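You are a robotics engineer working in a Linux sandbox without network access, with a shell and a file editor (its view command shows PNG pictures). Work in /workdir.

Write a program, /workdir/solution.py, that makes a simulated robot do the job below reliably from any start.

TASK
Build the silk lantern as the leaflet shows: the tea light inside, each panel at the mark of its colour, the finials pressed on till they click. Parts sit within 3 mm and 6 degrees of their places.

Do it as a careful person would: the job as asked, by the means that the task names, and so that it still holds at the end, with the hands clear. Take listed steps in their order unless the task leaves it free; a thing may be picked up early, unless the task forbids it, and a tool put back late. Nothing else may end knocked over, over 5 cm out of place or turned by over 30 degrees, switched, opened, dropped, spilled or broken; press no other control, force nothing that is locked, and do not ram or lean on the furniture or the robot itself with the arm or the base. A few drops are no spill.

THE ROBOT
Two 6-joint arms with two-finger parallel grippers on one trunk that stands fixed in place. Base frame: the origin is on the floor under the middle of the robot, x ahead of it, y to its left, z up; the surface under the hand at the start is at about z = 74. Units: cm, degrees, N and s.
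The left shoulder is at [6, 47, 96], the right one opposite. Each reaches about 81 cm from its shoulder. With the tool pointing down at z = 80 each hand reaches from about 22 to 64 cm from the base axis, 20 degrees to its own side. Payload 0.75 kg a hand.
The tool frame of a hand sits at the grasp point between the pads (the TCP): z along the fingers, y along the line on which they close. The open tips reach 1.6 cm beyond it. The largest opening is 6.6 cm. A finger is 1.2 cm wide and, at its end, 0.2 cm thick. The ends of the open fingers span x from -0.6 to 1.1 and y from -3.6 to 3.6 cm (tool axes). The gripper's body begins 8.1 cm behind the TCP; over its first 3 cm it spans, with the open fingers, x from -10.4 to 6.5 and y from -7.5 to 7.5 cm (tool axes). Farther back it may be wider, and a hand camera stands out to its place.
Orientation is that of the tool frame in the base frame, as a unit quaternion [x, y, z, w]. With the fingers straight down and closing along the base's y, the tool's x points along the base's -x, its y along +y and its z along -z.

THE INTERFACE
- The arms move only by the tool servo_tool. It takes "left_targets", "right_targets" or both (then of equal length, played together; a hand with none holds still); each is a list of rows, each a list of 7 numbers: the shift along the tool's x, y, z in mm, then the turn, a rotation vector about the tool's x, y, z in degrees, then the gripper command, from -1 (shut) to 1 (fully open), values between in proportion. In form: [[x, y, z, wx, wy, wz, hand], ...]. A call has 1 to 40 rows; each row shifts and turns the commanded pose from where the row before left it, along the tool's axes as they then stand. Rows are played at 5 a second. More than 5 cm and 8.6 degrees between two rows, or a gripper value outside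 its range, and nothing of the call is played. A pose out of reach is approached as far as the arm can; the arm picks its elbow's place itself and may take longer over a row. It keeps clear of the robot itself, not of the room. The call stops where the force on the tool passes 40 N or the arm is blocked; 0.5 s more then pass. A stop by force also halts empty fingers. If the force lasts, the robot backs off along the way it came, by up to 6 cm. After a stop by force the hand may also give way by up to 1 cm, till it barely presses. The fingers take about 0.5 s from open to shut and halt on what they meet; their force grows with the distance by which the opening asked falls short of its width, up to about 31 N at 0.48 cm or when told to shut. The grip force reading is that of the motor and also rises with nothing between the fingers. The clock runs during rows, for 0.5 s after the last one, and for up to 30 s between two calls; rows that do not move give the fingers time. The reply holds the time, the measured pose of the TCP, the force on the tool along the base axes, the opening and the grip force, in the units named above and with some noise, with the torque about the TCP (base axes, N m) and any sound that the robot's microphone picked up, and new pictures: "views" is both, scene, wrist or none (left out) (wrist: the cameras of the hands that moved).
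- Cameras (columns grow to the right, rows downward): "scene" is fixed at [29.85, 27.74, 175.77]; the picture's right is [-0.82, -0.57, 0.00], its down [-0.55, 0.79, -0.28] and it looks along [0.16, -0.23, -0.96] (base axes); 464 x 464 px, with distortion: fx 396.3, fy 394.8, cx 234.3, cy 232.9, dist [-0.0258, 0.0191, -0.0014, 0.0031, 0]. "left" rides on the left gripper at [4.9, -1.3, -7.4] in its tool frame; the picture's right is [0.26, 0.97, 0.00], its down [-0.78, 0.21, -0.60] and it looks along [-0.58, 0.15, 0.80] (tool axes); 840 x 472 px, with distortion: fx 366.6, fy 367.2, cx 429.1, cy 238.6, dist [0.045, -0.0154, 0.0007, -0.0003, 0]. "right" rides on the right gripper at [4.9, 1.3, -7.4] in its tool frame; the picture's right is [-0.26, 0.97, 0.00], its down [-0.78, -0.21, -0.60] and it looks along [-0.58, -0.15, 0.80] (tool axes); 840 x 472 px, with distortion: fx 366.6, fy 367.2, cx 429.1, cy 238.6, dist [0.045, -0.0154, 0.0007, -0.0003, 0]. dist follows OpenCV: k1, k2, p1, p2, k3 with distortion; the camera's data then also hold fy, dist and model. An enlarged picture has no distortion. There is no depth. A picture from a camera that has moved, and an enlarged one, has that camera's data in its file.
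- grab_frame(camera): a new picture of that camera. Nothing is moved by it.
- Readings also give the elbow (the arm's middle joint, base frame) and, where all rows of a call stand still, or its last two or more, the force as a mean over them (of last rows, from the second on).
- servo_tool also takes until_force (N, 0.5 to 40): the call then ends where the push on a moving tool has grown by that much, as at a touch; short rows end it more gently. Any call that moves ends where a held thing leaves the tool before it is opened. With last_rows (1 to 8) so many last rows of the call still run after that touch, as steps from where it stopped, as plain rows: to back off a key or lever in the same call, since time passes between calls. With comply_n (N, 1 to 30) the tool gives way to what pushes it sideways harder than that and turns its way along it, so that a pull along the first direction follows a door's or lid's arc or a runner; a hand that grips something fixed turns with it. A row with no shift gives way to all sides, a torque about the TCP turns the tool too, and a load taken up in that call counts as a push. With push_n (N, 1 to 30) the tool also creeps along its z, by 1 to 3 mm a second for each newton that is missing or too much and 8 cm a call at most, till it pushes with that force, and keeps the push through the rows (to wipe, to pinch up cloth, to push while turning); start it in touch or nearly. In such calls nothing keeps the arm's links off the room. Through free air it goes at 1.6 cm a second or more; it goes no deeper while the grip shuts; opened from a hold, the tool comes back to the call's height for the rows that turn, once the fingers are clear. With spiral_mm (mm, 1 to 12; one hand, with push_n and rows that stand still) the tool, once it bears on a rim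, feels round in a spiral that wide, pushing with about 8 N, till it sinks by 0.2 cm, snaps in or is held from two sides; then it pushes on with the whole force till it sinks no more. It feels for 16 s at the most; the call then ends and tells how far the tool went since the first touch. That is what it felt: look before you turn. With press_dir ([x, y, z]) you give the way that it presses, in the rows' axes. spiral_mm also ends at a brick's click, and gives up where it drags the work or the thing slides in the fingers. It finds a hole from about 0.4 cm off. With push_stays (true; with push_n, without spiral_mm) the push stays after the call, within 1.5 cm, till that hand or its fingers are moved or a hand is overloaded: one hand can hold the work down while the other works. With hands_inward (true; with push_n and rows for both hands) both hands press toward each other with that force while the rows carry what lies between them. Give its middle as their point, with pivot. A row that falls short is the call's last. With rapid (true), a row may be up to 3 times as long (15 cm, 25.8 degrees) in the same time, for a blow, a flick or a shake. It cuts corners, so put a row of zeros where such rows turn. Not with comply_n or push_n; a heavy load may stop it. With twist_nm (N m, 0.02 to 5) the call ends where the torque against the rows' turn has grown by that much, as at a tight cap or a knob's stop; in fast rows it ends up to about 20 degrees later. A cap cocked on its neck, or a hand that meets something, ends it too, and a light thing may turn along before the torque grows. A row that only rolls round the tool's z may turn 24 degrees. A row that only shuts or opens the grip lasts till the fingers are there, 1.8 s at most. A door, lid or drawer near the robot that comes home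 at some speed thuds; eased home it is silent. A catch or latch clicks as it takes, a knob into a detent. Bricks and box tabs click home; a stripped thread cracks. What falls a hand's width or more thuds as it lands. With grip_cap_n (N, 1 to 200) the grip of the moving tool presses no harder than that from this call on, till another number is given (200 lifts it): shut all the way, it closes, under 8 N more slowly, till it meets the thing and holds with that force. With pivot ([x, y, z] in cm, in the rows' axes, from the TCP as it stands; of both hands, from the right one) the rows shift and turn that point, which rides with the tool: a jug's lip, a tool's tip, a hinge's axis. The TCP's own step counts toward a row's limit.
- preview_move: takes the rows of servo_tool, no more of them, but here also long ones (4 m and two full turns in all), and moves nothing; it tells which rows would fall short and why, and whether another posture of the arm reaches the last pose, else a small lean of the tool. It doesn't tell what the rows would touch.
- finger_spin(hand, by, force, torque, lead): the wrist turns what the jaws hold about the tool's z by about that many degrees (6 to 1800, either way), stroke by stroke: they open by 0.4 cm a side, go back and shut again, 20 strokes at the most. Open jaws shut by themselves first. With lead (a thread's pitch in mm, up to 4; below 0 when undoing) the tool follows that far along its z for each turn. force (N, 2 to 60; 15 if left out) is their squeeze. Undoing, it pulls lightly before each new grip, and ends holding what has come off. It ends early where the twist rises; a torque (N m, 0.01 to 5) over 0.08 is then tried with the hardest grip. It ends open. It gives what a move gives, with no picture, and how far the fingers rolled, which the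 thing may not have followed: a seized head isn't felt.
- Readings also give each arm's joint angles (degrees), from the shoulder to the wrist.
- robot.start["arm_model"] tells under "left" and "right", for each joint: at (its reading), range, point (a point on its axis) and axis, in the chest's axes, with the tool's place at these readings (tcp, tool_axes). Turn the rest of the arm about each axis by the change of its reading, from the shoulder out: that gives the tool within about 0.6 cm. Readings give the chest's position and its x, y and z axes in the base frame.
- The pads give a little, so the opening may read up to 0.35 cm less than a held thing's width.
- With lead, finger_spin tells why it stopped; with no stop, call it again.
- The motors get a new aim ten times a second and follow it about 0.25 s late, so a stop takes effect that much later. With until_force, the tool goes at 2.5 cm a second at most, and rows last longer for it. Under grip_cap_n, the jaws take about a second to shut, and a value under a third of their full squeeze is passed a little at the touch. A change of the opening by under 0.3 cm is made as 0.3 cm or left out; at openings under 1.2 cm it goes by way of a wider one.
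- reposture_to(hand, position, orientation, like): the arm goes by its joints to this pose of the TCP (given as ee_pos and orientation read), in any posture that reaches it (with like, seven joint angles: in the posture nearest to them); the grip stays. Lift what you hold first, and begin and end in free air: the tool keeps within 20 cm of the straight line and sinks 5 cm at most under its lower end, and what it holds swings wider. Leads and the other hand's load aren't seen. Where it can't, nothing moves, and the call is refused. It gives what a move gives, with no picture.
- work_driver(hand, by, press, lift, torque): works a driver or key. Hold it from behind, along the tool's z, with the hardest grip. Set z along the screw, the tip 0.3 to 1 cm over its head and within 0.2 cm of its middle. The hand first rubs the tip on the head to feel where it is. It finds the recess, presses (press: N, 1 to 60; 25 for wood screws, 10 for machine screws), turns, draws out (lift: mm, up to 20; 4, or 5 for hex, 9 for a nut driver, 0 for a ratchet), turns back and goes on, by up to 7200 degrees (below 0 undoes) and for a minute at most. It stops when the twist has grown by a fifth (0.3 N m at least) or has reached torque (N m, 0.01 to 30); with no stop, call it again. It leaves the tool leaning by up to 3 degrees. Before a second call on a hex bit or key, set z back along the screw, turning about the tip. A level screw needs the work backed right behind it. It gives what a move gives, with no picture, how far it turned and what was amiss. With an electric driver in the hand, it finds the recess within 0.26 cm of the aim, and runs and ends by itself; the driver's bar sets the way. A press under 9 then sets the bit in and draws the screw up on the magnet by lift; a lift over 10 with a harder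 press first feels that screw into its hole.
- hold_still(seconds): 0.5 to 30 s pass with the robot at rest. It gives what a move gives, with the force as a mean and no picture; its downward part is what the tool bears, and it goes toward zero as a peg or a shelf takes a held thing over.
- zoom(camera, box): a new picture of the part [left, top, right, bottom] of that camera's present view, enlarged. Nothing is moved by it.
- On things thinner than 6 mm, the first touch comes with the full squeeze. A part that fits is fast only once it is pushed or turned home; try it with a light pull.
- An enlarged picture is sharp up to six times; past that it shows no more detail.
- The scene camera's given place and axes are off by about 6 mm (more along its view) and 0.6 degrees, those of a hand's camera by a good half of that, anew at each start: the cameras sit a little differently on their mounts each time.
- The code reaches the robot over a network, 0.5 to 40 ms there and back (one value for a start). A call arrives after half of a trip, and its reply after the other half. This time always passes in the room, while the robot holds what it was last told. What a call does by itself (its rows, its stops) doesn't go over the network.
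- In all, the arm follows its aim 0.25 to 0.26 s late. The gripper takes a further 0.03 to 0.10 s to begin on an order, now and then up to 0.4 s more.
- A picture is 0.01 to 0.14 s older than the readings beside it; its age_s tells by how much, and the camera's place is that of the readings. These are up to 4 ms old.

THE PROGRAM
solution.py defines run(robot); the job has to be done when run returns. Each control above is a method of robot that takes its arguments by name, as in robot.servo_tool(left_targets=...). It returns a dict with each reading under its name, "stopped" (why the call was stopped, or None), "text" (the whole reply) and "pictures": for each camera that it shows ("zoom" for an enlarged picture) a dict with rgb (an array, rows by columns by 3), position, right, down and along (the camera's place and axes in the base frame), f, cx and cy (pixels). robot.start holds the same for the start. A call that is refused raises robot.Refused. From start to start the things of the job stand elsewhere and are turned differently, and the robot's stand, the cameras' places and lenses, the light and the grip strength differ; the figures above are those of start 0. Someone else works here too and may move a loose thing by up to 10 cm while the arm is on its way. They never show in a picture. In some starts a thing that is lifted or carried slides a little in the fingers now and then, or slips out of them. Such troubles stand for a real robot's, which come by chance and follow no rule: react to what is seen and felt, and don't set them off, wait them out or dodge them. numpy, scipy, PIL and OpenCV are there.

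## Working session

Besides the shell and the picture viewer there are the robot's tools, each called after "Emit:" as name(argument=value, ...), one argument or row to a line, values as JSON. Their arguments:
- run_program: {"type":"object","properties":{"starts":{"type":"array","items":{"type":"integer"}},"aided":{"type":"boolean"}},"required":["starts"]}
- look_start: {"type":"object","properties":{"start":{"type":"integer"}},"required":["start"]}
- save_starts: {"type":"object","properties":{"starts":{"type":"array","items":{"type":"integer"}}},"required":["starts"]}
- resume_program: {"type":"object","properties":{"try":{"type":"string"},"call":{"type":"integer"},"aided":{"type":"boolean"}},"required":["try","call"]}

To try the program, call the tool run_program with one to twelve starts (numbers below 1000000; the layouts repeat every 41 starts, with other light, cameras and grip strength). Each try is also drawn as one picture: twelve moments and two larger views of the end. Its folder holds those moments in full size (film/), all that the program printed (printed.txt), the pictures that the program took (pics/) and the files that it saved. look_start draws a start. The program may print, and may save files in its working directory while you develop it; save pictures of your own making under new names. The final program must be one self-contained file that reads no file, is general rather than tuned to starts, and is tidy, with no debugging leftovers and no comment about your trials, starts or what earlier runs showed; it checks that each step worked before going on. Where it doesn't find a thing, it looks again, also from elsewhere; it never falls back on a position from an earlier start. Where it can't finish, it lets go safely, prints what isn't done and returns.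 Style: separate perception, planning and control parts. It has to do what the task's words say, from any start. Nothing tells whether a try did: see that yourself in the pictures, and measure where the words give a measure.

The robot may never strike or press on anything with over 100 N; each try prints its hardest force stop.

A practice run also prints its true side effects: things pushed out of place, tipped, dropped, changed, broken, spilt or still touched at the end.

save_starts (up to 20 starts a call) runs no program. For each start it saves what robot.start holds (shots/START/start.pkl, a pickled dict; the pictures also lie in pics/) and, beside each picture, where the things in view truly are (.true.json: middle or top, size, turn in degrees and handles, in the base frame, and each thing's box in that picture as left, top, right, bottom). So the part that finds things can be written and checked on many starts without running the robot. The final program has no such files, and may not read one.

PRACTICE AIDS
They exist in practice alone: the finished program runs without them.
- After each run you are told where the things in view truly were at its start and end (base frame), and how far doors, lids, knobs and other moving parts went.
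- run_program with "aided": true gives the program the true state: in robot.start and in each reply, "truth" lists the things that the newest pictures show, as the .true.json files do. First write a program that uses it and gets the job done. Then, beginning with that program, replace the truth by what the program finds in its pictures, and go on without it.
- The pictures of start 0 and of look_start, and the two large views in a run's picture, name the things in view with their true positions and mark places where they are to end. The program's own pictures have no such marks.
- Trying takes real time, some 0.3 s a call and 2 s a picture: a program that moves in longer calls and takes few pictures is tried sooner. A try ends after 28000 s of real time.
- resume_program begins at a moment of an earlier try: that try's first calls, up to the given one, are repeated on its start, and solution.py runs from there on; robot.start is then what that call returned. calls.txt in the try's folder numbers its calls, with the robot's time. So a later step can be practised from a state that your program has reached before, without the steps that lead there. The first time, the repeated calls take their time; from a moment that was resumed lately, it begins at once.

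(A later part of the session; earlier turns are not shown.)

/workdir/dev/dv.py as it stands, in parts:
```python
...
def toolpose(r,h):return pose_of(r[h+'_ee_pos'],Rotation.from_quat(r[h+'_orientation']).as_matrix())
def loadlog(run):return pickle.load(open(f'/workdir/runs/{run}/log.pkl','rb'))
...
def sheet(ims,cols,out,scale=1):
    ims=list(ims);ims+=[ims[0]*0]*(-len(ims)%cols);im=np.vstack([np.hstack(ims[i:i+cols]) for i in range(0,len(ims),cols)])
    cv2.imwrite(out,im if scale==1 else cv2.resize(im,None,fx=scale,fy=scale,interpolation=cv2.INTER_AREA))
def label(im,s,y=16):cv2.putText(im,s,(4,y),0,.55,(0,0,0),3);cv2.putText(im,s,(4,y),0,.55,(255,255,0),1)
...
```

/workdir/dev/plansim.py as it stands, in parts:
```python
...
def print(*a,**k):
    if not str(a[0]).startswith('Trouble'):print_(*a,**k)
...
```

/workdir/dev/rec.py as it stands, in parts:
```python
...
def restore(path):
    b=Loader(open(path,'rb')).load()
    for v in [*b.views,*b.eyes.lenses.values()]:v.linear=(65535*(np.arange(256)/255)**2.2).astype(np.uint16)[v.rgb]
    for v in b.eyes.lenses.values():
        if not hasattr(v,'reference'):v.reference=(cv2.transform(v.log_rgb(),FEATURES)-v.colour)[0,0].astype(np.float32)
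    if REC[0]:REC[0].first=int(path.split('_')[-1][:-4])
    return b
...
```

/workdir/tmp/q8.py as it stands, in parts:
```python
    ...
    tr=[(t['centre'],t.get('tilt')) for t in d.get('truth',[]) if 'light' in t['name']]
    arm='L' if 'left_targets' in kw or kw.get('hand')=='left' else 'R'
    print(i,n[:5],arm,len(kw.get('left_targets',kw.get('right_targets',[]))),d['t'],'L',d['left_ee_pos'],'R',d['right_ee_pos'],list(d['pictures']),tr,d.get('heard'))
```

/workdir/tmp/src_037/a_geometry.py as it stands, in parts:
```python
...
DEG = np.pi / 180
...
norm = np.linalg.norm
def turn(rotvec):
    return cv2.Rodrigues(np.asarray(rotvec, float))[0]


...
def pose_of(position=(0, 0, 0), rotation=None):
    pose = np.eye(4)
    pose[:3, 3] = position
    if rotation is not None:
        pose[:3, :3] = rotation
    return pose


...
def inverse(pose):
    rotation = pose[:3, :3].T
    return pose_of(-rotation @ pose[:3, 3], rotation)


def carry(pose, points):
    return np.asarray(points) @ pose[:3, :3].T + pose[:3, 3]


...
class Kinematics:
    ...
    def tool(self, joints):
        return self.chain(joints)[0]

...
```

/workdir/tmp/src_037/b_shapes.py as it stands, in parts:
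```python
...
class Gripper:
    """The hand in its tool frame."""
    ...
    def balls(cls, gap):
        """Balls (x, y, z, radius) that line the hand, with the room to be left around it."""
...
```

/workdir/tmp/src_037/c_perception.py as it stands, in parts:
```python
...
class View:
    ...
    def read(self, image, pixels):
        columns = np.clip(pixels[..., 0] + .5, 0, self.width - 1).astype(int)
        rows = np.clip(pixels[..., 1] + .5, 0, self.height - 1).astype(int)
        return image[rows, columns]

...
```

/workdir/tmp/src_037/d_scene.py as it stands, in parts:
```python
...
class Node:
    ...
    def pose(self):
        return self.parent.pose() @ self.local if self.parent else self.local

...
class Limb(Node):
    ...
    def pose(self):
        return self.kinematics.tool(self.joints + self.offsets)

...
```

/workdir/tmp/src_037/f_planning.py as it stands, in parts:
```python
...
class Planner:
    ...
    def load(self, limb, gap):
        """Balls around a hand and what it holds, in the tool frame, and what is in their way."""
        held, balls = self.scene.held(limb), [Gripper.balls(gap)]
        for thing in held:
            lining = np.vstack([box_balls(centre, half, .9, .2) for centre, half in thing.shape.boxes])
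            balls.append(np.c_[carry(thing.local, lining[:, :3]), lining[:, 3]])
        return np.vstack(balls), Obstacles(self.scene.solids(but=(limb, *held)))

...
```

```bash
cd /workdir && cat src/f_planning.py
```

```text
# =============================================================================
# Planning
# =============================================================================

class Trouble(Exception):
    """A step did not go as planned."""


DOWN = np.diag([-1., 1, -1])


def grasp(point, tilt, depth):
    """A tool pose that closes along a thing's y, with `point` on the pads, `depth` from their tips.

    A positive tilt puts the camera on the hand's high side.
    """
    rotation = turn(EY * tilt * DEG) @ DOWN
    return pose_of(point - rotation @ (Gripper.PAD_MIDDLE, 0, Gripper.TIP - depth), rotation)


def backed(pose, distance):
    """A tool pose drawn back along the fingers."""
    return pose @ pose_of(-EZ * distance)


def raised(poses, height):
    return pose_of(EZ * height) @ poses


def both_ways(*tilts):
    return sorted({*tilts, *(-tilt for tilt in tilts)})


# Per kind of part: its width in the grip, the opening to take it with, the squeeze that it bears,
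# the lift that frees it, how far above its seat it first meets the lantern, the play that it has there,
# and its grasps with what each costs in sight or in risk when the part is put in.
Handling = namedtuple("Handling", "width opening squeeze lift entry play grasps")
FIRM = 200
HANDLING = {
    "base": Handling(.6, 2.6, FIRM, 1., 0, 0,
                     [(flat_pose(ROD_SPOT, ROD_SPOT, 0, k * np.pi / 4) @ grasp(EZ * z, tilt, .6), z / 4)
                      for z in (9, 12.2) for k in range(8) for tilt in (-25, 0, 15, 30, 45)]),
    "light": Handling(3.8, 5.4, 12, 1.5, PLATE_TOP - RECESS, .08,
                      [(grasp(EZ * 1.4, tilt, .55), 0) for tilt in both_ways(0, 10, 20, 30, 45, 90)]),
    "post": Handling(2.2, 4.2, FIRM, 1.5, ROD_TOP - SEAT, .06,
                     [(grasp(EZ * 8.2, tilt, .9), max(0, -8 - tilt, tilt - 20) / 15)
                      for tilt in both_ways(0, 8, 15, 22, 30, 38, 46, 54, 62, 90)]),
    "panel": Handling(.3, 2.4, FIRM, 2.5, SEAT + POST_HEIGHT - PLATE_TOP, .04,
                      [(grasp(np.array([x, 0, 8.3]), tilt, .8), (x + 2) / 5 + max(0, -tilt) / 20)
                       for x in (-2, -1, 0, 1, 2) for tilt in both_ways(0, 10, 20, 30, 40)]),
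    "frame": Handling(3.0, 4.4, FIRM, 1.5, ROD_TOP - SEAT - POST_HEIGHT, .06,
                      [(grasp(np.array([0, y, z]), tilt, depth), abs(tilt) / 20 + risk)
                       for z, depth, risk in ((0, .8, 0), (.45, .35, 5))
                       for y in (5.1, -5.1) for tilt in both_ways(0, 10, 20, 30)]),
    "finial": Handling(1.8, 3.2, FIRM, 1.5, ROD_TOP - SEAT - POST_HEIGHT - FRAME_THICK, .06,
                       [(grasp(EZ * .9, tilt, .65 - min(abs(tilt), 80) / 300), max(0, tilt + 20) / 30)
                        for tilt in both_ways(0, 10, 20, 32, 45, 65, 90, 110)]
                       + [(spin(EX, side * np.pi / 2) @ grasp(EY * side * FINIAL_HEIGHT / 2, 0, .4), 0)
                          for side in (1, -1)])}
HOVER, APPROACH = 4.5, 2.5
# Poses at which the lower edge of the shut finger tips bears on the top of a finial.
PRESSES = np.array([grasp(EZ * FINIAL_HEIGHT, tilt, 0) @ pose_of(EX * .4 * np.sign(tilt))
                    for tilt in both_ways(0, 10, 20, 32)])


class Obstacles:
    """Solid boxes and a floor, for measuring how much room is left around a set of balls."""

    # The robot's own deck and the columns of its arms.
    DECK_EDGE = np.array([17.8, 83.3])
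    ROBOT = np.array([((0, 0, DECK_EDGE[1] - 20), (DECK_EDGE[0], 70, 20)),
                      ((6, 47, 96), (9, 9, 13)), ((6, -47, 96), (9, 9, 13))])

    def __init__(self, solids):
        solids = [*solids, (self.ROBOT, np.eye(4))]
        frames = np.array([pose @ pose_of(centre) for boxes, pose in solids for centre, _ in boxes])
        self.centres, self.axes = frames[:, :3, 3], frames[:, :3, :3]
        self.halves = np.array([half for boxes, _ in solids for _, half in boxes])

    def room(self, balls, pose, floor=TABLE):
        points, radii = carry(pose, balls[:, :3]), balls[:, 3]
        low, high = points.min(axis=0) - 4, points.max(axis=0) + 4
        extent = np.einsum("nij,nj->ni", np.abs(self.axes), self.halves)
        near = np.all((self.centres + extent > low) & (self.centres - extent < high), axis=1)
        outside = np.abs((points - self.centres[near, None]) @ self.axes[near]) - self.halves[near, None]
        distances = norm(np.maximum(outside, 0), axis=2) + np.minimum(outside.max(axis=2), 0)
        return min(np.min(distances - radii, initial=3), np.min(points[:, 2] - radii) - floor)


# One carry: the arm, the turn under which the thing is taken, the grasp, the pose to bring it to,
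# which of the goals that is (None for a stop on the way), and the cost of all that is still to do.
Leg = namedtuple("Leg", "limb variant grasp target goal cost")


class Planner:
    """Chooses where to look from, how to take and bring the parts, and the ways between."""

    RELAY, TRAIL = 4., 24.
    CLEAR_HEIGHT = TABLE + 15.5

    def __init__(self, scene, eyes):
        self.scene, self.eyes = scene, eyes
        self.stands, self.blocked, self.setbacks, self.bad_sites, self.homes, self.lane = {}, {}, [], [], {}, []

    def shun(self, tool):
        """Notes a tool pose at which something went wrong, so that others are tried first."""
        self.setbacks = [*self.setbacks[-5:], tool]

    @staticmethod
    def strain(limb, tools):
        """Grows as the joints near their limits, the arm is stretched or the hand nears the robot's deck."""
        margin = limb.kinematics.margin(limb.joints_for(tools))
        spare = np.maximum(limb.kinematics.SPAN - norm(limb.kinematics.wrist(tools), axis=-1), 0)
        beyond = np.maximum(tools[..., ::2, :] @ Gripper.BACK.T - Obstacles.DECK_EDGE[:, None], 0)
        off_deck = norm(beyond, axis=-2).min(axis=-1)
        return np.where((margin > 0) & (off_deck > 3),
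                        np.exp(-np.abs(margin) / (7 * DEG)) + 3 * np.exp(-spare / .9) + np.exp(3 - off_deck), np.inf)

    def effort(self, limb, tools, rise):
        """The cost of working at tool poses, from which the hand has to rise and to draw back."""
        tilt = np.arccos(np.clip(-tools[..., 2, 2], -1, 1))
        cost, down = np.full(tilt.shape, np.inf), tilt < 63.5 * DEG
        tools = tools[down]
        cost[down] = (tilt[down] / (30 * DEG)) ** 2 + np.max(
            [self.strain(limb, poses) for poses in (tools, raised(tools, rise), backed(tools, HOVER))], axis=0)
        for setback in self.setbacks:
            cost[down] += 2 * np.exp(-np.sum(((tools - setback) * (2, 2, 2, .5)) ** 2, axis=(1, 2)))
        return cost

    @staticmethod
    def hand_fits(obstacles, tool, opening, rise, floor=TABLE, least=0.):
        balls = Gripper.balls(opening)
        poses = [tool, *(backed(tool, back) for back in (1.5, 3, HOVER)),
                 *(raised(tool, height) for height in np.arange(rise, 0, -2.5))]
        return all(obstacles.room(balls, pose, floor) > least for pose in poses)

    def footing(self, thing, tools, opening):
        """A cost for grasps whose finger tips come down lower than a board, but not over bare table."""
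        tips = np.array([(Gripper.PAD_MIDDLE, side * (opening / 2 + .1), Gripper.TIP) for side in (1, -1)])
        tips = tips @ tools[..., :3, :3].swapaxes(-1, -2) + tools[..., None, :3, 3]
        room = self.eyes.read_cells(self.room_on_table(thing, 1)[1], tips)
        return np.sum((tips[..., 2] < TABLE + BOARD_THICK + .2) * np.exp(-room / .5), axis=-1)

    # ---- Carrying -------------------------------------------------------------------------------

    def room_on_table(self, but, rim=5):
        """For each cell of the table, the distance to the nearest one that may not be bare."""
        cells, bare = table_grid(self.eyes.CELL), self.eyes.bare_table()
        outlines = [(carry(thing.pose(), thing.shape.point), thing is but)
                    for thing in self.scene.known() if thing.parent is None]
        outlines += [(carry(rack, box_balls(*RACK, 30, 0)[:, :3]), False) for rack in self.lane]
        for points, freed in sorted(outlines, key=lambda outline: not outline[1]):
            hull = cv2.convexHull(np.round((points[:, 1::-1] - cells[0, 0, 1::-1]) / self.eyes.CELL).astype(np.int32))
            cv2.fillConvexPoly(bare, hull, int(freed))
            if freed:
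                cv2.polylines(bare, [hull], True, 1, rim)
        return cells, cv2.distanceTransform(np.pad(bare, 1), cv2.DIST_L2, 5)[1:-1, 1:-1] * self.eyes.CELL

    def stops(self, thing):
        """Poses on the bare table at which a thing can be set down to be taken anew."""
        (cells, room), shape = self.room_on_table(thing), thing.shape
        on_its_side = abs(thing.pose()[2, 2]) < .75
        points = cells[room > 2 + (shape.radius if on_its_side else np.abs(shape.point[:, :2]).max() * 1.4)]
        reaches = np.array([norm((points - limb.kinematics.shoulder)[:, :2], axis=1)
                            for limb in self.scene.limbs.values()])
        near = points[np.argsort(np.abs(reaches.min(axis=0) - 47) + .15 * norm(points - thing.centre(), axis=1))]
        shared = points[np.argsort(reaches.max(axis=0))]
        points = np.vstack([near[distinct(near, 7, 12)], shared[distinct(shared, 4, 6)]])
        stops = [flat_pose(*point, yaw * DEG) for point in points for yaw in ((0,) if shape.round else (0, 30, 60))]
        if on_its_side:
            side = lying(shape.height, HANDLING[thing.kind].width / 2)
            stops += [flat_pose(*point, yaw * DEG) @ side for point in points[:4] for yaw in range(0, 360, 45)]
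        return stops + (self.scene.rails if thing is self.scene.frame else [])

    @staticmethod
    def headroom(thing):
        """How high over its seat a part is clear of the lantern."""
        return max(HANDLING[thing.kind].entry + APPROACH, ROD_TOP + 1 - SEATS[thing.kind][0][2, 3])

    def lift(self, thing):
        """How far a part has to be lifted to come free."""
        return self.headroom(thing) if thing.parent is self.scene.base else HANDLING[thing.kind].lift

    def carrying(self, thing, goals):
        """The next leg of the best way to bring a thing to one of the goal poses."""
        scene, handling, symmetries = self.scene, HANDLING[thing.kind], thing.shape.symmetries
        limbs, holder = list(scene.limbs.values()), scene.holder(thing)
        grasps, handicaps = map(list, zip(*handling.grasps))
        if holder:
            grasps.append(inverse(thing.local))
            handicaps.append(handicaps[np.argmin([norm(each - grasps[-1]) for each in grasps[:-1]])])
        places = np.array([thing.pose(), *goals, *([] if thing.kind == "panel" else self.stops(thing))])
        is_goal = (np.arange(len(places)) > 0) & (np.arange(len(places)) <= len(goals))
        rises = np.where(is_goal, self.headroom(thing), handling.lift)
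        rises[0] = self.lift(thing)
        tools = (places[:, None] @ symmetries)[:, :, None] @ np.array(grasps)
        costs = np.array([[self.effort(limb, *place) for place in zip(tools, rises)] for limb in limbs])
        costs[:, is_goal] += handicaps
        costs[:, 0] += self.footing(thing, tools[0], handling.opening)
        floors = np.minimum((thing.shape.point @ places[:, 2, :3].T).min(axis=0) + places[:, 2, 3], TABLE + BOARD_THICK)
        if holder:
            costs[..., -1][[limb is not holder for limb in limbs]] = costs[:, 0] = np.inf
            costs[limbs.index(holder), 0, 0, -1] = 0
        obstacles, cleared = Obstacles(scene.solids(but=(thing, *limbs))), set()
        while True:
            least = costs.min(axis=2)
            legs = (least[:, :, None] + least[:, None]).transpose(1, 2, 0, 3).reshape(len(places), len(places), -1)
            to_go, prices = np.where(is_goal, 0, np.inf), legs.min(axis=2)
            for _ in range(2):
                to_go = np.where(is_goal, 0, self.RELAY + np.min(prices + to_go, axis=1))
            to_go[0] = np.inf
            cost, here, ends = np.min(prices[0] + to_go), 0, []
            if not np.isfinite(cost):
                raise Trouble(f"no way to bring the {thing.name} to its place")
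            while not is_goal[here]:
                there = np.argmin(prices[here] + to_go)
                arm, hold = divmod(legs[here, there].argmin(), len(grasps))
                ends += [(arm, place, costs[arm, place, :, hold].argmin(), hold) for place in (here, there)]
                here = there
            for end in ends[bool(holder):]:
                _, place, variant, hold = end
                least_room = -.3 if holder and hold == len(grasps) - 1 else 0
                if end not in cleared and not self.hand_fits(obstacles, tools[place, variant, hold], handling.opening,
                                                             rises[place], floors[place], least_room):
                    costs[:, place, variant, hold] = np.inf
                    break
                cleared.add(end)
            else:
                (arm, _, variant, hold), (_, place, turned, _) = ends[:2]
                return Leg(limbs[arm], symmetries[variant], grasps[hold], places[place] @ symmetries[turned],
                           place - 1 if is_goal[place] else None, cost)

    def pressing(self, finial):
        """The arm and the pose, in a finial's frame, with which to press on it."""
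        limbs, holds = list(self.scene.limbs.values()), (finial.shape.symmetries[:, None] @ PRESSES).reshape(-1, 4, 4)
        tools, obstacles = finial.pose() @ holds, Obstacles(self.scene.solids(but=(finial, *limbs)))
        costs = np.array([self.effort(limb, tools, APPROACH) for limb in limbs])
        for arm, hold in zip(*np.unravel_index(np.argsort(costs, axis=None), costs.shape)):
            if np.isfinite(costs[arm, hold]) and self.hand_fits(obstacles, tools[hold], 0, APPROACH):
                return limbs[arm], holds[hold]
        raise Trouble("no way to press on the finial")

    # ---- The place of the base ------------------------------------------------------------------

    def blocked_holds(self, thing, holds):
        """Infinite for each hold at which the hand would meet the lantern as it stands in this part's step."""
        if thing.kind not in self.blocked:
            scene, seat = self.scene, SEATS[thing.kind][0]
            shapes = {each.kind: each.shape for each in scene.things}
            solids = [(shapes[kind].boxes, each) for kind in STEPS[1:STEPS.index(thing.kind) + 1]
                      for each in SEATS[kind] if each is not seat]
            lantern = Obstacles([(boxes, raised(shifted(pose, 60 * EX), TABLE))
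                                 for boxes, pose in [(scene.base.shape.boxes, np.eye(4)), *solids]])
            self.blocked[thing.kind] = np.where(
                [[self.hand_fits(lantern, tool, HANDLING[thing.kind].opening, self.headroom(thing)) for tool in tools]
                 for tools in raised(shifted(seat, 60 * EX), TABLE) @ holds], 0, np.inf)
        return self.blocked[thing.kind]
< truncated lines 260-272 >
...       picks = np.minimum(picks, picks.min() + 1.5 * self.RELAY)
            goals, extras = bases @ seat, self.blocked_holds(thing, holds) + handicaps
            tools = goals[:, None, None] @ holds
            puts = np.array([np.min(self.effort(limb, tools, self.headroom(thing)) + extras, axis=1) for limb in limbs])
            shoulder = min((limb.kinematics.shoulder for limb in limbs), key=lambda point: norm(point - thing.centre()))
            total += weight * np.minimum((picks[:, None] + puts).min(axis=(0, 2)),
                                         norm((goals[:, :3, 3] - shoulder)[:, :2], axis=1).clip(50) - 35)
        for site in self.bad_sites:
            total += 20 * np.exp(-(norm((bases - site)[:, :2, 3], axis=1) / 3) ** 2)
        return total

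    def trails(self, corner, count):
        """Random ways of one rod with two straight legs each, and how the base would trail behind it."""
        base, rng = self.scene.base.pose(), self.eyes.rng
        rod = carry(base, SEATS["post"][corner][:3, 3])[:2]
        ends = rng.uniform((22, -18), (base[0, 3] + 8, 20), (count, 2))
        bends = (rod + ends) / 2 + rng.normal(size=(count, 2)) * rng.uniform(0, 5, (count, 1))
        rods = np.concatenate([np.linspace(rod + 0 * ends, bends, 10, endpoint=False), np.linspace(bends, ends, 11)])
        headings = [np.full(count, np.arctan2(*(rod - base[:2, 3])[::-1]))]
        for dx, dy in np.diff(rods, axis=0).transpose(0, 2, 1):
            headings.append(headings[-1] + (np.cos(headings[-1]) * dy - np.sin(headings[-1]) * dx) / self.TRAIL)
        headings = np.array(headings)[..., None]
        centres = rods - ROD_SPOT * 2 ** .5 * np.concatenate([np.cos(headings), np.sin(headings)], axis=-1)
        cloud = np.concatenate([centres, headings - headings[0] + yaw_of(base)], axis=-1).transpose(1, 0, 2)
        return flat_poses(cloud.reshape(-1, 3), TABLE).reshape(count, -1, 4, 4)

    def sliding(self, jobs):
        """How to drag the base by a rod to where the arms reach it better, or None.

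        The leg comes with the moves of the hand along the way.
        """
        scene, handling, room = self.scene, HANDLING["base"], self.room_on_table(self.scene.base)[1]
        limbs, start = list(scene.limbs.values()), scene.base.pose()
        rim = at_height(np.linspace(square(7.4), np.roll(square(7.4), 1, 0), 6, endpoint=False).reshape(-1, 2), 0)
        options = []
        for corner in range(4):
            ways = self.trails(corner, 1500)
            outlines = rim @ ways[..., :2, :3].swapaxes(-1, -2) + ways[..., None, :2, 3]
            space = self.eyes.read_cells(room, outlines).min(axis=2)
            fine = np.flatnonzero((space.min(axis=1) >= min(1.2, space[0, 0])) & (space[:, -1] > 1.4))
            fine = fine[np.argsort(ways[fine, -1, 0, 3] + .5 * np.abs(ways[fine, -1, 1, 3]))]
            ends = np.c_[ways[fine, -1, :2, 3], 12 * ways[fine, -1, :2, 0]]
            options += [(corner, ways[k], space[k, -1]) for k in fine[distinct(ends, 1.3, 70)]]
        present, *costs = self.awkwardness(np.array([start, *(way[-1] for _, way, _ in options)]), jobs)
        costs = np.add(costs, [1 / space for *_, space in options])
        obstacles = Obstacles(scene.solids(but=limbs))
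        grasps, handicaps = map(np.array, zip(*handling.grasps))
        for k in np.argsort(costs)[:np.sum(costs < present - 1.5)]:
            corner, way, _ = options[k]
            shifts = ((way - start) @ SEATS["post"][corner])[:, :3, 3] * (1, 1, 0)
            moves = np.array([pose_of(shift) for shift in shifts])
            tools = start @ QUARTERS[corner] @ grasps
            prices = np.array([self.effort(limb, moves[::5, None] @ tools, HOVER).max(axis=0) + handicaps
                               for limb in limbs])
            for arm, hold in zip(*np.unravel_index(np.argsort(prices, axis=None), prices.shape)):
                if np.isfinite(prices[arm, hold]) and self.hand_fits(obstacles, tools[hold], handling.opening, 0):
                    return Leg(limbs[arm], QUARTERS[corner], grasps[hold], way[-1], None, costs[k]), moves
        return None

    # ---- The place of the rack ------------------------------------------------------------------

    def racked(self):
        """The panels in the rack from near to far, the direction of their row, and how far it has been drawn."""
        panels = sorted((panel for panel in self.scene.panels.values() if panel.known and not panel.parent),
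                        key=lambda panel: panel.centre()[0])
        if not panels:
            return [], EX, 0
        heading = wrapped(yaw_of(panels[0].pose()) + np.pi / 2, np.pi)
        row = np.array([np.cos(heading), np.sin(heading), 0])
        drawn = [(self.homes.setdefault(panel, panel.centre()) - panel.centre()) @ row for panel in panels]
        return panels, row, drawn[0]

    def drawing(self):
        """How to move the rack by its first panel, as that panel, its leg and the moves on the way, or None.

        The rack is drawn nearer if its last panel is hard to reach, and pushed back before the first one leaves it.
        """
        scene, handling, limbs = self.scene, HANDLING["panel"], list(self.scene.limbs.values())
        panels, row, drawn = self.racked()
        if not panels:
            return None
        first, last = panels[0], panels[-1]
        limb = min(limbs, key=lambda each: norm(each.kinematics.shoulder - last.centre()))
        holds = (last.shape.symmetries[:, None] @ np.array([hold for hold, _ in handling.grasps])).reshape(-1, 4, 4)
        end = max(self.homes.values(), key=lambda home: home @ row)
        rack = flat_pose(*(end - (RACK_END + drawn) * row)[:2], TABLE, np.arctan2(row[1], row[0]))
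        if first is last:
            shifts = np.arange(drawn, 2, -.5)
        else:
            around, lining = Obstacles(scene.solids(but=(*panels, scene.light, *limbs))), box_balls(*RACK, 1., 0)
            least_room, costs = min(.8, around.room(lining, rack, 0) - .3), {}
            for shift in np.arange(0, min(drawn - 9.5, -.1), -1):
                if around.room(lining, shifted(rack, shift * row), 0) < least_room:
                    break
                tools = shifted(last.pose(), shift * row) @ holds
                costs[shift] = self.effort(limb, tools, handling.lift).min() - shift / 5
            shifts = [shift for shift in sorted(costs, key=costs.get) if costs[0] > max(2.6, costs[shift] + .5)]
        obstacles = Obstacles(scene.solids(but=(first, *limbs)))
        for shift in shifts:
            moves = np.array([pose_of(part * shift * row) for part in np.linspace(0, 1, 9)])
            tools = (moves @ first.pose())[:, None] @ holds
            prices = self.effort(limb, tools, handling.lift).max(axis=0) + np.abs(holds[:, 0, 3])
            for hold in np.argsort(prices)[:np.isfinite(prices).sum()]:
                if self.hand_fits(obstacles, tools[0, hold], handling.opening, 0):
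                    self.lane.append(moves[-1] @ rack)
                    return first, Leg(limb, np.eye(4), holds[hold], moves[-1] @ first.pose(), None, prices[hold]), moves
        return None

    # ---- Ways -----------------------------------------------------------------------------------

    def load(self, limb, gap):
        """Balls around a hand and what it holds, in the tool frame, and what is in their way."""
        held, balls = self.scene.held(limb), [Gripper.balls(gap)]
        for thing in held:
            lining = np.vstack([box_balls(centre, half, .9, .2) for centre, half in thing.shape.boxes])
            balls.append(np.c_[carry(thing.local, lining[:, :3]), lining[:, 3]])
        return np.vstack(balls), Obstacles(self.scene.solids(but=(limb, *held)))

    def lifts(self, limb, joints, balls):
        """Postures above the given one, the first being itself, each with its lowest point."""
        tool, postures = limb.tool_at(joints), [joints]
        inward = limb.kinematics.shoulder - tool[:3, 3]
        inward = np.r_[inward[:2], 0] / norm(inward[:2])
        amounts = np.arange(0, 16, 1.)
        for height in (3, 6, 9, 12, 15, 19):
            high = raised(tool, height)
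            for poses in ([shifted(high, inward * amount) for amount in amounts],
                          [nudged(high, np.r_[0, 0, 0, np.cross(EZ, inward) * amount / 20]) for amount in amounts]):
                solutions = limb.joints_for(np.array(poses))
                fine = np.flatnonzero(limb.kinematics.margin(solutions) > 0)
                if len(fine) and not np.allclose(solutions[fine[0]], postures[-1]):
                    postures.append(solutions[fine[0]])
        return [(posture, np.min(carry(limb.tool_at(posture), balls[:, :3])[:, 2])) for posture in postures]

    def route(self, limb, goal, gap):
        """Joint postures that lead clear of everything to a tool pose, high up if it is far."""
        start, end = limb.joints, limb.joints_for(goal)
        if not limb.kinematics.margin(end) > -6 * DEG:
            raise Trouble("out of reach")
        balls, obstacles = self.load(limb, gap)
        ends = [(pose[:3, 3], obstacles.room(balls, pose)) for pose in (limb.tool.pose(), goal)]

        def length(a, b):
            step = step_between(limb.tool_at(a), limb.tool_at(b))
            return norm(step[:3]) + 10 * np.abs(b - a).max()

        shortfalls = {}

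        def shortfall(a, b):
            if (a.tobytes(), b.tobytes()) not in shortfalls:
                poses = [limb.tool_at(joints) for joints in np.linspace(a, b, 2 + int(length(a, b) / 1.2))]
                shortfalls[a.tobytes(), b.tobytes()] = max(
                    min(1.5, *(room - .15 + .2 * norm(pose[:3, 3] - point) for point, room in ends))
                    - obstacles.room(balls, pose) for pose in poses)
            return shortfalls[a.tobytes(), b.tobytes()]

        options = []
        ups, downs = self.lifts(limb, start, balls), self.lifts(limb, end, balls)
        for (first, low1), (second, low2) in itertools.product(ups, downs):
            span = norm((limb.tool_at(first) - limb.tool_at(second))[:2, 3])
            lowness = max(0, self.CLEAR_HEIGHT - low1) + max(0, self.CLEAR_HEIGHT - low2)
            way = [start, first, second, end]
            options.append((sum(map(length, way, way[1:])) + lowness * np.clip(span / 4 - 1, 0, 3), way))
        options = [way for _, way in sorted(options, key=lambda option: option[0])][:60]
        for tolerance in (0, .5, 1.):
            for way in options:
                if all(shortfall(way[k], way[k + 1]) <= tolerance for k in (0, 2, 1)):
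                    return [b for a, b in zip(way, way[1:]) if a is not b]
        raise Trouble("no clear way")

    # ---- Viewpoints -----------------------------------------------------------------------------

    def standpoints(self, limb):
        """Tool poses in reach, high above the table."""
        if limb.name not in self.stands:
            poses = np.array([
                pose_of(limb.kinematics.shoulder * (1, 1, 0)) @ spin(EZ, -limb.kinematics.side * bearing * DEG)
                @ pose_of((radius, 0, z)) @ spin(EY, -tilt * DEG) @ pose_of(rotation=DOWN)
                for bearing in range(-4, 70, 9) for radius in range(26, 63, 6) for z in (94, 101) for tilt in (0, 22)])
            poses = (poses[:, None] @ np.array([spin(EZ, k * np.pi / 6) for k in range(12)])).reshape(-1, 4, 4)
            fine = (self.strain(limb, poses) < .5) & (poses[:, 0, 3] > 22) & (poses[:, 0, 3] < 58)
            self.stands[limb.name] = poses[fine]
        return self.stands[limb.name]

    def sight(self, limb, tools, points):
        """How well each point is seen from each tool pose with the hand open, from 0 to 1."""
        cameras, lens = tools @ limb.camera.local, self.eyes.lenses[limb.name]
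        rays = (points - cameras[:, None, :3, 3]).astype(np.float32)
        local, distances = rays @ cameras[:, :3, :3].astype(np.float32), norm(rays, axis=2)
        shown = lens.shows(lens.project(local)) & (local[..., 2] > 3)
        return shown * (rays[..., 2] / distances) ** 2 / (1 + (distances / 38) ** 4)

    def viewpoint(self, limb, points, weights, used):
        """The tool pose with the best sight of the weighted points that differs from those used."""
        tools = self.standpoints(limb)
        worth = np.concatenate([self.sight(limb, part, points) @ weights for part in np.array_split(tools, 8)])
        joints = limb.joints_for(tools)
        worth /= 1 + .06 * np.abs(joints - limb.joints).max(axis=1)
        for view in used:
            if view.limb is limb:
                apart = norm((joints - view.joints) * [2, 2, 2, 1, 1, .5], axis=1)
                worth *= 1 - .6 * np.exp(-(apart / .5) ** 2)
        return tools[worth.argmax()], worth.max()

    def outlook(self, limb, points, other_eyes, distances, rises, hands=()):
        """A pose from which a hand sees some points near by and otherwise than other eyes do, or None.

        The hands are the boxes and poses of the other hand while it works there.
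        """
        lens, middle = self.eyes.lenses[limb.name], points.mean(axis=0)
        home = np.arctan2(*(limb.kinematics.shoulder - middle)[1::-1])
        aim = spin(EX, np.arctan2(100 - lens.centre[1], lens.focal[1]))
        cameras = np.array([
            pose_of(middle) @ spin(EZ, home + bearing * DEG) @ spin(EY, -rise * DEG) @ pose_of(EX * distance)
            @ spin(EY, -np.pi / 2) for bearing in range(-180, 180, 18) for rise in rises for distance in distances])
        rolls = np.array([spin(EZ, k * np.pi / 6) @ aim for k in range(12)])
        stands = (cameras[:, None] @ rolls).reshape(-1, 4, 4) @ inverse(limb.camera.local)
        stands = np.concatenate([[limb.tool.pose()], stands])
        stands = stands[self.strain(limb, stands) < .8]
        if hands:
            stands = stands[(stands[:, 1, 3] - middle[1]) * limb.kinematics.side > 7]
        eyes = (stands @ limb.camera.local)[:, :3, 3]
        rays = middle - eyes
        worth = np.min([norm(np.cross(rays, middle - eye), axis=1) / norm(middle - eye) for eye in other_eyes], axis=0)
        worth /= norm(rays, axis=1) ** 1.6
        travel = np.abs(limb.joints_for(stands) - limb.joints).max(axis=1)
        worth *= (self.sight(limb, stands, points) > 0).mean(axis=1) ** 2 / (1 + .1 * travel + .5 * (travel > 1e-3))
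        limbs = self.scene.limbs.values()
        solids = self.scene.solids(but=(*limbs, *filter(self.scene.holder, self.scene.things)))
        obstacles, balls = Obstacles([*solids, *hands]), Gripper.balls(Gripper.OPEN)
        for k in np.argsort(-worth)[:300]:
            hidden = np.any([blocked(carry(inverse(pose), eyes[k]), carry(inverse(pose), points), boxes, 0)
                             for boxes, pose in [*solids, *hands[:1]]], axis=0)
            if hidden.mean() < .3 and obstacles.room(balls, stands[k], TABLE + 1.5) > 2.5:
                return stands[k]
        return None
```

```bash
cd /workdir && python - <<'E'
exec(open('/workdir/dev/dv.py').read())
log=loadlog('039_start3027')
ims=[]
for i in (29,32,65,68):
    im=cv2.imread(log[i][2]['pictures']['left']['file']);label(im,str(i));ims.append(im)
sheet(ims,2,'tmp/a.png',.85)
for i in (63,64,65):
    d=log[i][2];print(i,toolpose(d,'left'),d['left_wrist_force'],d['left_elbow'],d['text'][-300:])
E
```

```text
63 [[ -0.999   0.034  -0.042  28.58 ]
 [  0.034   0.999   0.019  44.66 ]
 [  0.042   0.017  -0.999 101.97 ]
 [  0.      0.      0.      1.   ]] [-0.2, -0.6, -0.3] [-0.11, 47.7, 125.99] finger_gap: 6.59
right_grasp_force: 0.0
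right_joint angles: [57.6, 33.1, 0.0, 73.8, 5.6, 72.1, -126.9]
right_elbow: [17.5, -29.01, 117.89]
left joints allow a turn about the tool's z of: [180.0, -170.0]
chest position: [0.0, 0.0, 95.99]
chest axes: [[1.0, 0.0, 0.0], [0.0, 1.0, 0.0], [0.0, 0.0, 1.0]]
64 [[-0.979  0.129 -0.16  36.48 ]
 [ 0.205  0.653 -0.729 27.46 ]
 [ 0.011 -0.746 -0.666 82.17 ]
 [ 0.     0.     0.     1.   ]] [2.1, -0.5, 3.0] [23.7, 44.4, 120.79] inger_gap: 6.59
right_grasp_force: 0.1
right_joint angles: [57.6, 33.0, 0.0, 73.7, 5.6, 72.1, -126.9]
right_elbow: [17.39, -28.98, 117.91]
left joints allow a turn about the tool's z of: [120.0, -220.0]
chest position: [0.0, 0.0, 95.99]
chest axes: [[1.0, 0.0, 0.0], [0.0, 1.0, 0.0], [0.0, 0.0, 1.0]]
65 [[-0.979  0.128 -0.157 36.46 ]
 [ 0.203  0.654 -0.729 27.47 ]
 [ 0.01  -0.746 -0.666 82.14 ]
 [ 0.     0.     0.     1.   ]] [2.7, -0.5, 1.8] [23.7, 44.4, 120.79] .59
right_grasp_force: 0.1
right_joint angles: [57.6, 32.9, 0.0, 73.6, 5.6, 72.2, -126.9]
right_elbow: [17.39, -28.98, 117.91]
left joints allow a turn about the tool's z of: [120.0, -220.0]
chest position: [0.0, 0.0, 95.99]
chest axes: [[1.0, 0.0, 0.0], [0.0, 1.0, 0.0], [0.0, 0.0, 1.0]]
heard: thud
```

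View /workdir/tmp/a.png

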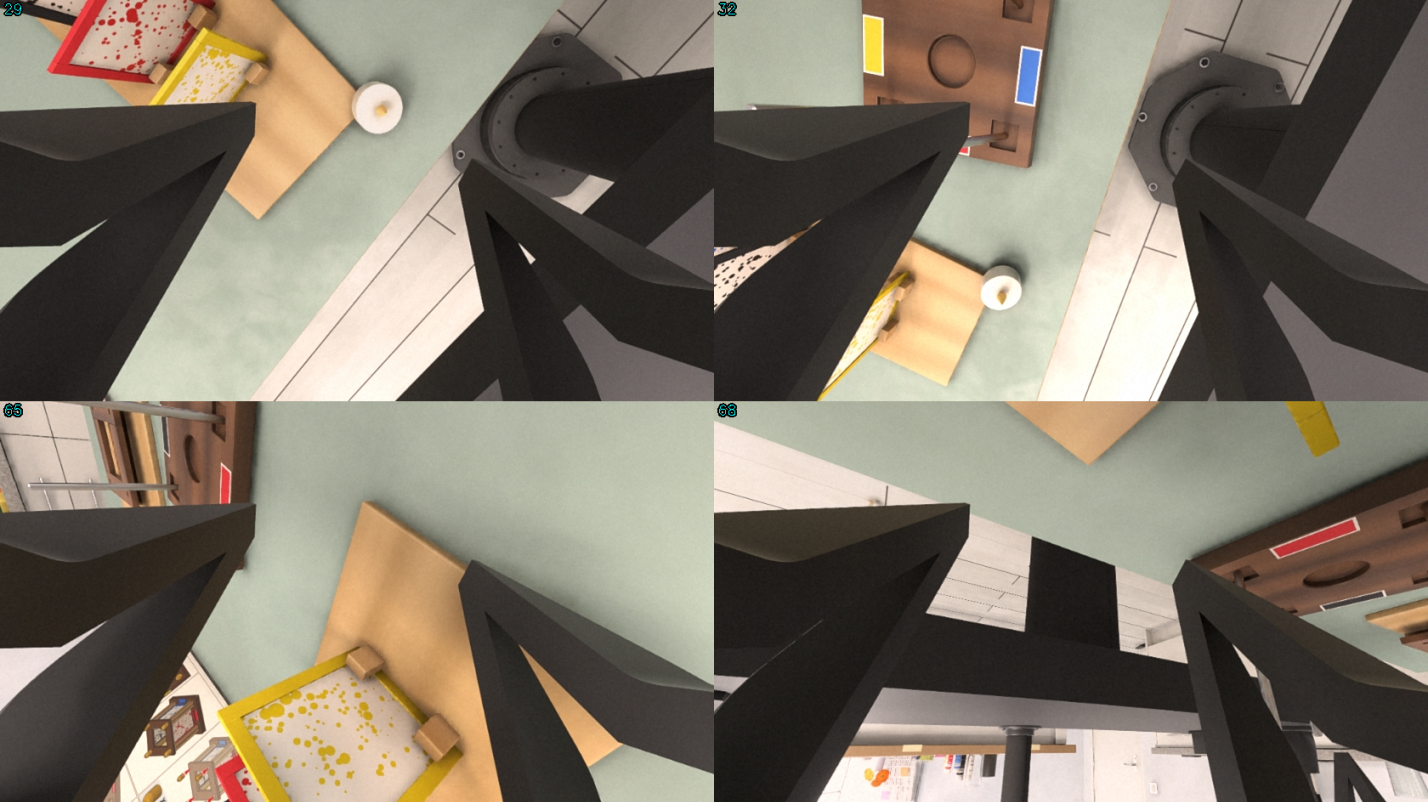

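```bash
cd /workdir && cat > tmp/q9.py <<'E'
exec(open('/workdir/dev/dv.py').read())
log=loadlog('039_start3027')
b=restore('/workdir/runs/039_start3027/state_74.pkl');L=b.scene.limbs['left']
P=toolpose(log[63][2],'left');balls=Gripper.balls(6.6);c=np.array([35.2,20.7,76.4])
off=inverse(toolpose(log[74][2],'left'))@L.tool.pose()
for r in log[64][1]['left_targets']:
    P=P@pose_of(np.array(r[:3])/10,turn(np.array(r[3:6])*DEG));p=carry(P,balls[:,:3]);k=np.argmin(p[:,2]-balls[:,3])
    print(P[:3,3],'gap to light centre %.1f'%np.min(norm(p-c,axis=1)-balls[:,3]),'lowest',p[k])
L.read(log[65][2]);p=carry(L.tool.pose(),balls[:,:3]);print('corrected',L.tool.pose()[:3,3],p[np.argmin(p[:,2])],np.min(norm(p-c,axis=1)-balls[:,3]))
import glob
for f in sorted(glob.glob('/workdir/runs/*/log.pkl')):
    try:lg=pickle.load(open(f,'rb'))
    except Exception:continue
    if 'truth' not in lg[0][2]:continue
    prev=None
    for i,(n,kw,d) in enumerate(lg):
        T=d.get('truth',[])
        if prev is not None and len(T)==len(prev) and not d['pictures'] and min(d['left_finger_gap'],d['right_finger_gap'])>0 and max(d['left_grasp_force'],d['right_grasp_force'])<3:
            for a,t in zip(prev,T):
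                if a['name']==t['name'] and norm(np.subtract(a['centre'],t['centre']))>1.5:
                    h='left' if 'left_targets' in kw else 'right'
                    print(f.split('/')[-2],i,t['name'],a['centre'],a['tilt'],a['yaw'],'->',t['centre'],t['tilt'],t['yaw'],'hand',d[h+'_ee_pos'],'dist %.1f'%norm(np.subtract(d[h+'_ee_pos'],a['centre'])),'before %.1f'%norm(np.subtract(lg[i-1][2][h+'_ee_pos'],a['centre'])))
        prev=T
E
python tmp/q9.py | cut -c1-220 | head -70
```

```text
[ 29.369  43.861 101.529] gap to light centre 31.2 lowest [29.683 47.314 99.8  ]
[ 29.844  42.456 100.779] gap to light centre 29.8 lowest [30.225 45.781 98.827]
[30.465 40.6   99.855] gap to light centre 28.1 lowest [30.912 43.731 97.617]
[31.199 38.459 98.87 ] gap to light centre 26.3 lowest [31.693 41.334 96.319]
[32.032 36.206 97.906] gap to light centre 24.5 lowest [32.544 38.774 95.05 ]
[32.951 34.006 97.006] gap to light centre 23.0 lowest [33.456 36.243 93.883]
[33.928 32.004 96.186] gap to light centre 21.1 lowest [34.409 33.912 92.848]
[34.908 30.309 95.449] gap to light centre 19.1 lowest [35.359 31.919 91.954]
[35.805 28.987 94.812] gap to light centre 17.7 lowest [36.23  30.354 91.212]
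[36.517 28.073 94.316] gap to light centre 16.7 lowest [36.922 29.264 90.651]
[36.937 27.582 94.022] gap to light centre 16.2 lowest [37.332 28.678 90.327]
[36.937 27.582 94.022] gap to light centre 16.2 lowest [37.332 28.678 90.327]
[36.446 27.587 92.688] gap to light centre 15.0 lowest [36.771 28.675 88.984]
[36.62  27.456 91.063] gap to light centre 13.5 lowest [36.949 28.514 87.35 ]
[36.731 27.348 88.953] gap to light centre 11.8 lowest [37.063 28.382 85.234]
[36.704 27.31  86.652] gap to light centre 10.2 lowest [37.038 28.333 82.93 ]
[36.535 27.346 84.479] gap to light centre 8.9 lowest [36.868 28.374 80.759]
[36.301 27.425 82.764] gap to light centre 8.2 lowest [36.633 28.467 79.047]
[36.136 27.486 81.834] gap to light centre 7.6 lowest [36.466 28.539 78.12 ]
[36.136 27.486 81.834] gap to light centre 7.6 lowest [36.466 28.539 78.12 ]
corrected [37.415 27.53  81.766] [37.755 28.689 78.084] 7.549534502454416Traceback (most recent call last):
  File "/workdir/tmp/q9.py", line 18, in <module>
    if prev is not None and len(T)==len(prev) and not d['pictures'] and min(d['left_finger_gap'],d['right_finger_gap'])>0 and max(d['left_grasp_force'],d['right_grasp_force'])<3:
                                                                            ~^^^^^^^^^^^^^^^^^^^
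KeyError: 'left_finger_gap'
```

```bash
cd /workdir && cat > tmp/q9.py <<'E'
import pickle,glob,numpy as np
norm=np.linalg.norm
for f in sorted(glob.glob('/workdir/runs/*/log.pkl')):
    try:lg=pickle.load(open(f,'rb'))
    except Exception:continue
    if 'truth' not in lg[0][2]:continue
    prev=None
    for i,(n,kw,d) in enumerate(lg):
        if 'left_finger_gap' not in d:continue
        T=d.get('truth',[])
        if prev is not None and len(T)==len(prev) and not d['pictures']:
            for a,t in zip(prev,T):
                if a['name']==t['name'] and norm(np.subtract(a['centre'],t['centre']))>1.5 and max(d['left_grasp_force'],d['right_grasp_force'])<5:
                    h='left' if 'left_targets' in kw else 'right'
                    print(f.split('/')[-2],i,t['name'],a['centre'],a['tilt'],a['yaw'],'->',t['centre'],t['tilt'],t['yaw'],'hand',d[h+'_ee_pos'],'dist %.1f'%norm(np.subtract(d[h+'_ee_pos'],a['centre'])),'before %.1f'%norm(np.subtract(lg[i-1][2].get(h+'_ee_pos',0),a['centre'])))
        prev=T
E
python tmp/q9.py | cut -c1-220 | head -60; grep -l "not where it was\|STUDY.*False" runs/03[5-8]*/notes.txt | wc -l;  grep  "not where it was\|STUDY.*False" runs/03[3-8]*/notes.txt | cut -c1-150
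```

```text
024_start0 518 black silk panel [40.9, 40.9, 78.5] 8 -119.0 -> [44.6, 38.9, 74.1] 90 -119.0 hand [40.25, 41.21, 86.65] dist 8.2 before 4.3
025_start1040 170 gold finial [48.3, -28.3, 75.8] 0 3.0 -> [50.2, -33.5, 75.8] 0 10.0 hand [48.52, -30.64, 80.64] dist 5.4 before 33.6
026_start1532 71 lantern base [34.5, -4.3, 80.3] 0 -5.0 -> [38.4, -1.0, 80.3] 0 -9.0 hand [53.26, -30.69, 83.6] dist 32.5 before 10.9
026_start2510 6201 yellow silk panel [46.8, 44.9, 78.5] 7 -2.0 -> [46.7, 40.6, 74.1] 90 -1.0 hand [46.66, 45.46, 86.59] dist 8.1 before 4.3
028_start24 41 lantern base [54.5, 9.4, 80.3] 0 -137.0 -> [47.6, 9.8, 80.3] 0 -138.0 hand [53.13, 4.59, 88.05] dist 9.2 before 33.3
028_start7 57 lantern base [37.9, -1.3, 80.3] 0 175.0 -> [43.6, -3.2, 80.3] 0 176.0 hand [42.36, 33.39, 82.84] dist 35.1 before 11.1
039_start3027 64 battery tea light [35.2, 20.7, 76.4] 20 -127.0 -> [32.3, 23.8, 76.0] 97 86.0 hand [36.48, 27.46, 82.17] dist 9.0 before 35.7
039_start3027 66 battery tea light [-1.7, 28.1, 9.3] 61 -171.0 -> [-62.5, 34.0, 1.9] 90 145.0 hand [36.43, 27.48, 82.12] dist 82.2 before 82.2
039_start3027 67 battery tea light [-62.5, 34.0, 1.9] 90 145.0 -> [-76.7, 43.9, 1.9] 90 145.0 hand [39.5, 23.82, 84.01] dist 131.3 before 127.5
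11
runs/035_start6157/notes.txt:365 t638.1 TROUBLE the black panel is not where it was
runs/035_start6177/notes.txt:992 t1522.8 TROUBLE the finial is not where it was
runs/035_start6179/notes.txt:689 t1180.6 TROUBLE the finial is not where it was
runs/035_start6183/notes.txt:1005 t1514.0 TROUBLE the finial is not where it was
runs/036_start6174/notes.txt:469 t786.3 TROUBLE the red panel is not where it was
runs/036_start6183/notes.txt:953 t1518.8 TROUBLE the finial is not where it was
runs/036_start6200/notes.txt:567 t931.0 TROUBLE the black panel is not where it was
runs/038_start7014/notes.txt:68 t185.7 TROUBLE the base is not where it was
runs/038_start7018/notes.txt:590 t953.7 TROUBLE the base is not where it was
runs/038_start7021/notes.txt:807 t1335.5 TROUBLE the finial is not where it was
runs/038_start7025/notes.txt:825 t1296.8 TROUBLE the finial is not where it was
```

```bash
cd /workdir && sed -n 60,68p runs/039_start3027/calls.txt | cut -c1-150; python - <<'E'
import pickle
log=pickle.load(open('/workdir/runs/039_start3027/log.pkl','rb'))
rows=log[64][1]['left_targets']
open('/workdir/solution.py','w').write('''
ROWS=%r
def show(r):
    print(r['t'],r['left_ee_pos'],r['left_wrist_force'],[(t['centre'],t['tilt'],t['yaw']) for t in r.get('truth',[]) if 'light' in t['name']],r.get('heard'))
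def run(robot):
    show(robot.grab_frame(camera='scene') if 0 else robot.start)
    show(robot.servo_tool(left_targets=ROWS[:12],views='scene'))
    for row in ROWS[12:]+[[0,0,0,0,0,0,1]]*2:
        show(robot.servo_tool(left_targets=[row],views='both'))
'''%rows)
E
```

```text
60 173.2 s servo_tool
61 174.7 s servo_tool
62 175.5 s servo_tool
63 177.4 s servo_tool
64 182.1 s servo_tool
65 182.9 s servo_tool
66 183.9 s servo_tool
67 192.7 s servo_tool
68 193.5 s servo_tool
```

Emit:
resume_program(
  try="039_start3027",
  call=63,
  aided=true,
)

```text
start 3027: the program ran to its end; ended at 188 s after 11 calls; force stops 0; side effects: lantern light on the floor; picture: runs/040_start3027/film.png
truly, at the start (base frame, cm): lantern base middle [44.1, 1.9, 80.3], turned -174.0 degrees; grooved post middle [53.8, -19.5, 79.5], turned -86.0 degrees; grooved post middle [60.2, -19.1, 79.5], turned -86.0 degrees; grooved post middle [54.1, -25.5, 79.5], turned -86.0 degrees; grooved post middle [60.6, -25.1, 79.5], turned -86.0 degrees; battery tea light middle [35.2, 20.7, 76.4], turned -127.0 degrees; red silk panel middle [51.3, 25.9, 79.3], turned -100.0 degrees; blue silk panel middle [62.1, 24.1, 79.3], turned -100.0 degrees; black silk panel middle [56.7, 25.0, 79.3], turned -100.0 degrees; yellow silk panel middle [45.8, 26.8, 79.3], turned -100.0 degrees; lantern top frame middle [43.0, -27.7, 76.4], turned -86.0 degrees; gold finial middle [55.0, -31.2, 75.8], turned 94.0 degrees; gold finial middle [60.8, -30.8, 75.8], turned 94.0 degrees; gold finial middle [55.3, -36.2, 75.8], turned 94.0 degrees; gold finial middle [61.1, -35.8, 75.8], turned 94.0 degrees; panel board middle [51.4, 25.9, 75.3], turned -100.0 degrees
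truly, at the end (base frame, cm): lantern base middle [38.5, 0.1, 80.3], turned 168.0 degrees; grooved post middle [53.8, -19.5, 79.5], turned -86.0 degrees; grooved post middle [60.2, -19.1, 79.5], turned -86.0 degrees; grooved post middle [54.1, -25.5, 79.5], turned -86.0 degrees; grooved post middle [60.6, -25.1, 79.5], turned -86.0 degrees; red silk panel middle [51.3, 25.9, 79.3], turned -100.0 degrees; blue silk panel middle [62.1, 24.1, 79.3], turned -100.0 degrees; black silk panel middle [56.7, 25.0, 79.3], turned -100.0 degrees; yellow silk panel middle [45.8, 26.8, 79.3], turned -100.0 degrees; lantern top frame middle [43.0, -27.7, 76.4], turned -86.0 degrees; gold finial middle [55.0, -31.2, 75.8], turned 94.0 degrees; gold finial middle [60.8, -30.8, 75.8], turned 94.0 degrees; gold finial middle [55.3, -36.2, 75.8], turned 94.0 degrees; gold finial middle [61.1, -35.8, 75.8], turned 94.0 degrees; panel board middle [51.4, 25.9, 75.3], turned -100.0 degrees; post board middle [49.7, -27.3, 75.2], turned -86.0 degrees
177.4 [28.55, 44.66, 101.98] [1.3, 0.1, -0.1] [([35.2, 20.7, 76.4], 20, -127.0)] None
180.3 [36.73, 27.55, 94.08] [-5.4, 1.2, 1.2] [([35.2, 20.7, 76.4], 20, -127.0)] None
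181.1 [36.7, 27.41, 93.28] [0.8, 0.3, 2.8] [([35.2, 20.7, 76.4], 20, -127.0)] None
181.9 [36.83, 27.29, 91.83] [2.1, 0.3, 3.2] [([35.2, 20.7, 76.4], 20, -127.0)] None
182.7 [37.1, 27.07, 89.74] [1.2, 0.6, 3.2] [([35.2, 20.7, 76.4], 20, -127.0)] None
183.5 [37.06, 27.05, 87.49] [1.4, 0.7, 2.3] [([35.2, 20.7, 76.4], 20, -127.0)] None
184.3 [37.01, 27.19, 85.35] [1.9, -0.6, 3.5] [([35.2, 20.7, 76.4], 20, -127.0)] None
185.1 [36.85, 27.28, 83.43] [1.8, 0.8, 2.4] [([35.2, 20.7, 76.4], 20, -127.0)] None
185.8 [36.7, 27.33, 82.41] [1.8, 0.0, 2.5] [([35.6, 20.1, 76.5], 28, -134.0)] None
186.6 [36.71, 27.33, 82.31] [1.4, -0.4, 2.4] [] None
187.4 [36.69, 27.34, 82.29] [1.1, 0.4, 2.0] [] thud, thud
188.1 [36.67, 27.35, 82.28] [2.4, -0.4, 2.5] [] None
```

```bash
cd /workdir && ls runs/040_start3027 runs/040_start3027/pics runs/040_start3027/film; ls -la solution.py
```

```text
runs/040_start3027:
calls.txt
film
film.png
pics
printed.txt
solution.py

runs/040_start3027/film:
00_0s.png
01_19s.png
02_33s.png
03_80s.png
04_102s.png
05_129s.png
06_157s.png
07_180s.png
08_183s.png
09_185s.png
10_187s.png
11_188s.png

runs/040_start3027/pics:
082_scene.json
082_scene.png
083_left.json
083_left.png
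083_scene.json
083_scene.png
084_left.json
084_left.png
084_scene.json
084_scene.png
085_left.json
085_left.png
085_scene.json
085_scene.png
086_left.json
086_left.png
086_scene.json
086_scene.png
087_left.json
087_left.png
087_scene.json
087_scene.png
088_left.json
088_left.png
088_scene.json
088_scene.png
089_left.json
089_left.png
089_scene.json
089_scene.png
090_left.json
090_left.png
090_scene.json
090_scene.png
091_left.json
091_left.png
091_scene.json
091_scene.png
092_left.json
092_left.png
092_scene.json
092_scene.png
-rw-r--r-- 1 agent agent 1886 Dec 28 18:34 solution.py
```

```bash
cd /workdir && python dev/final.py /workdir/solution.py; python - <<'E'
exec(open('/workdir/dev/dv.py').read())
ims=[]
for i in (87,88,89,90):
    im=cv2.imread('runs/040_start3027/pics/%03d_left.png'%i);label(im,str(i));ims.append(im)
sheet(ims,2,'tmp/a.png',.85)
E
```

```text
unused def run
unused local read_marks votes
unused local read_marks votes
unused name votes 1132
unused name votes 1135
2546 lines -> /workdir/solution.py
```

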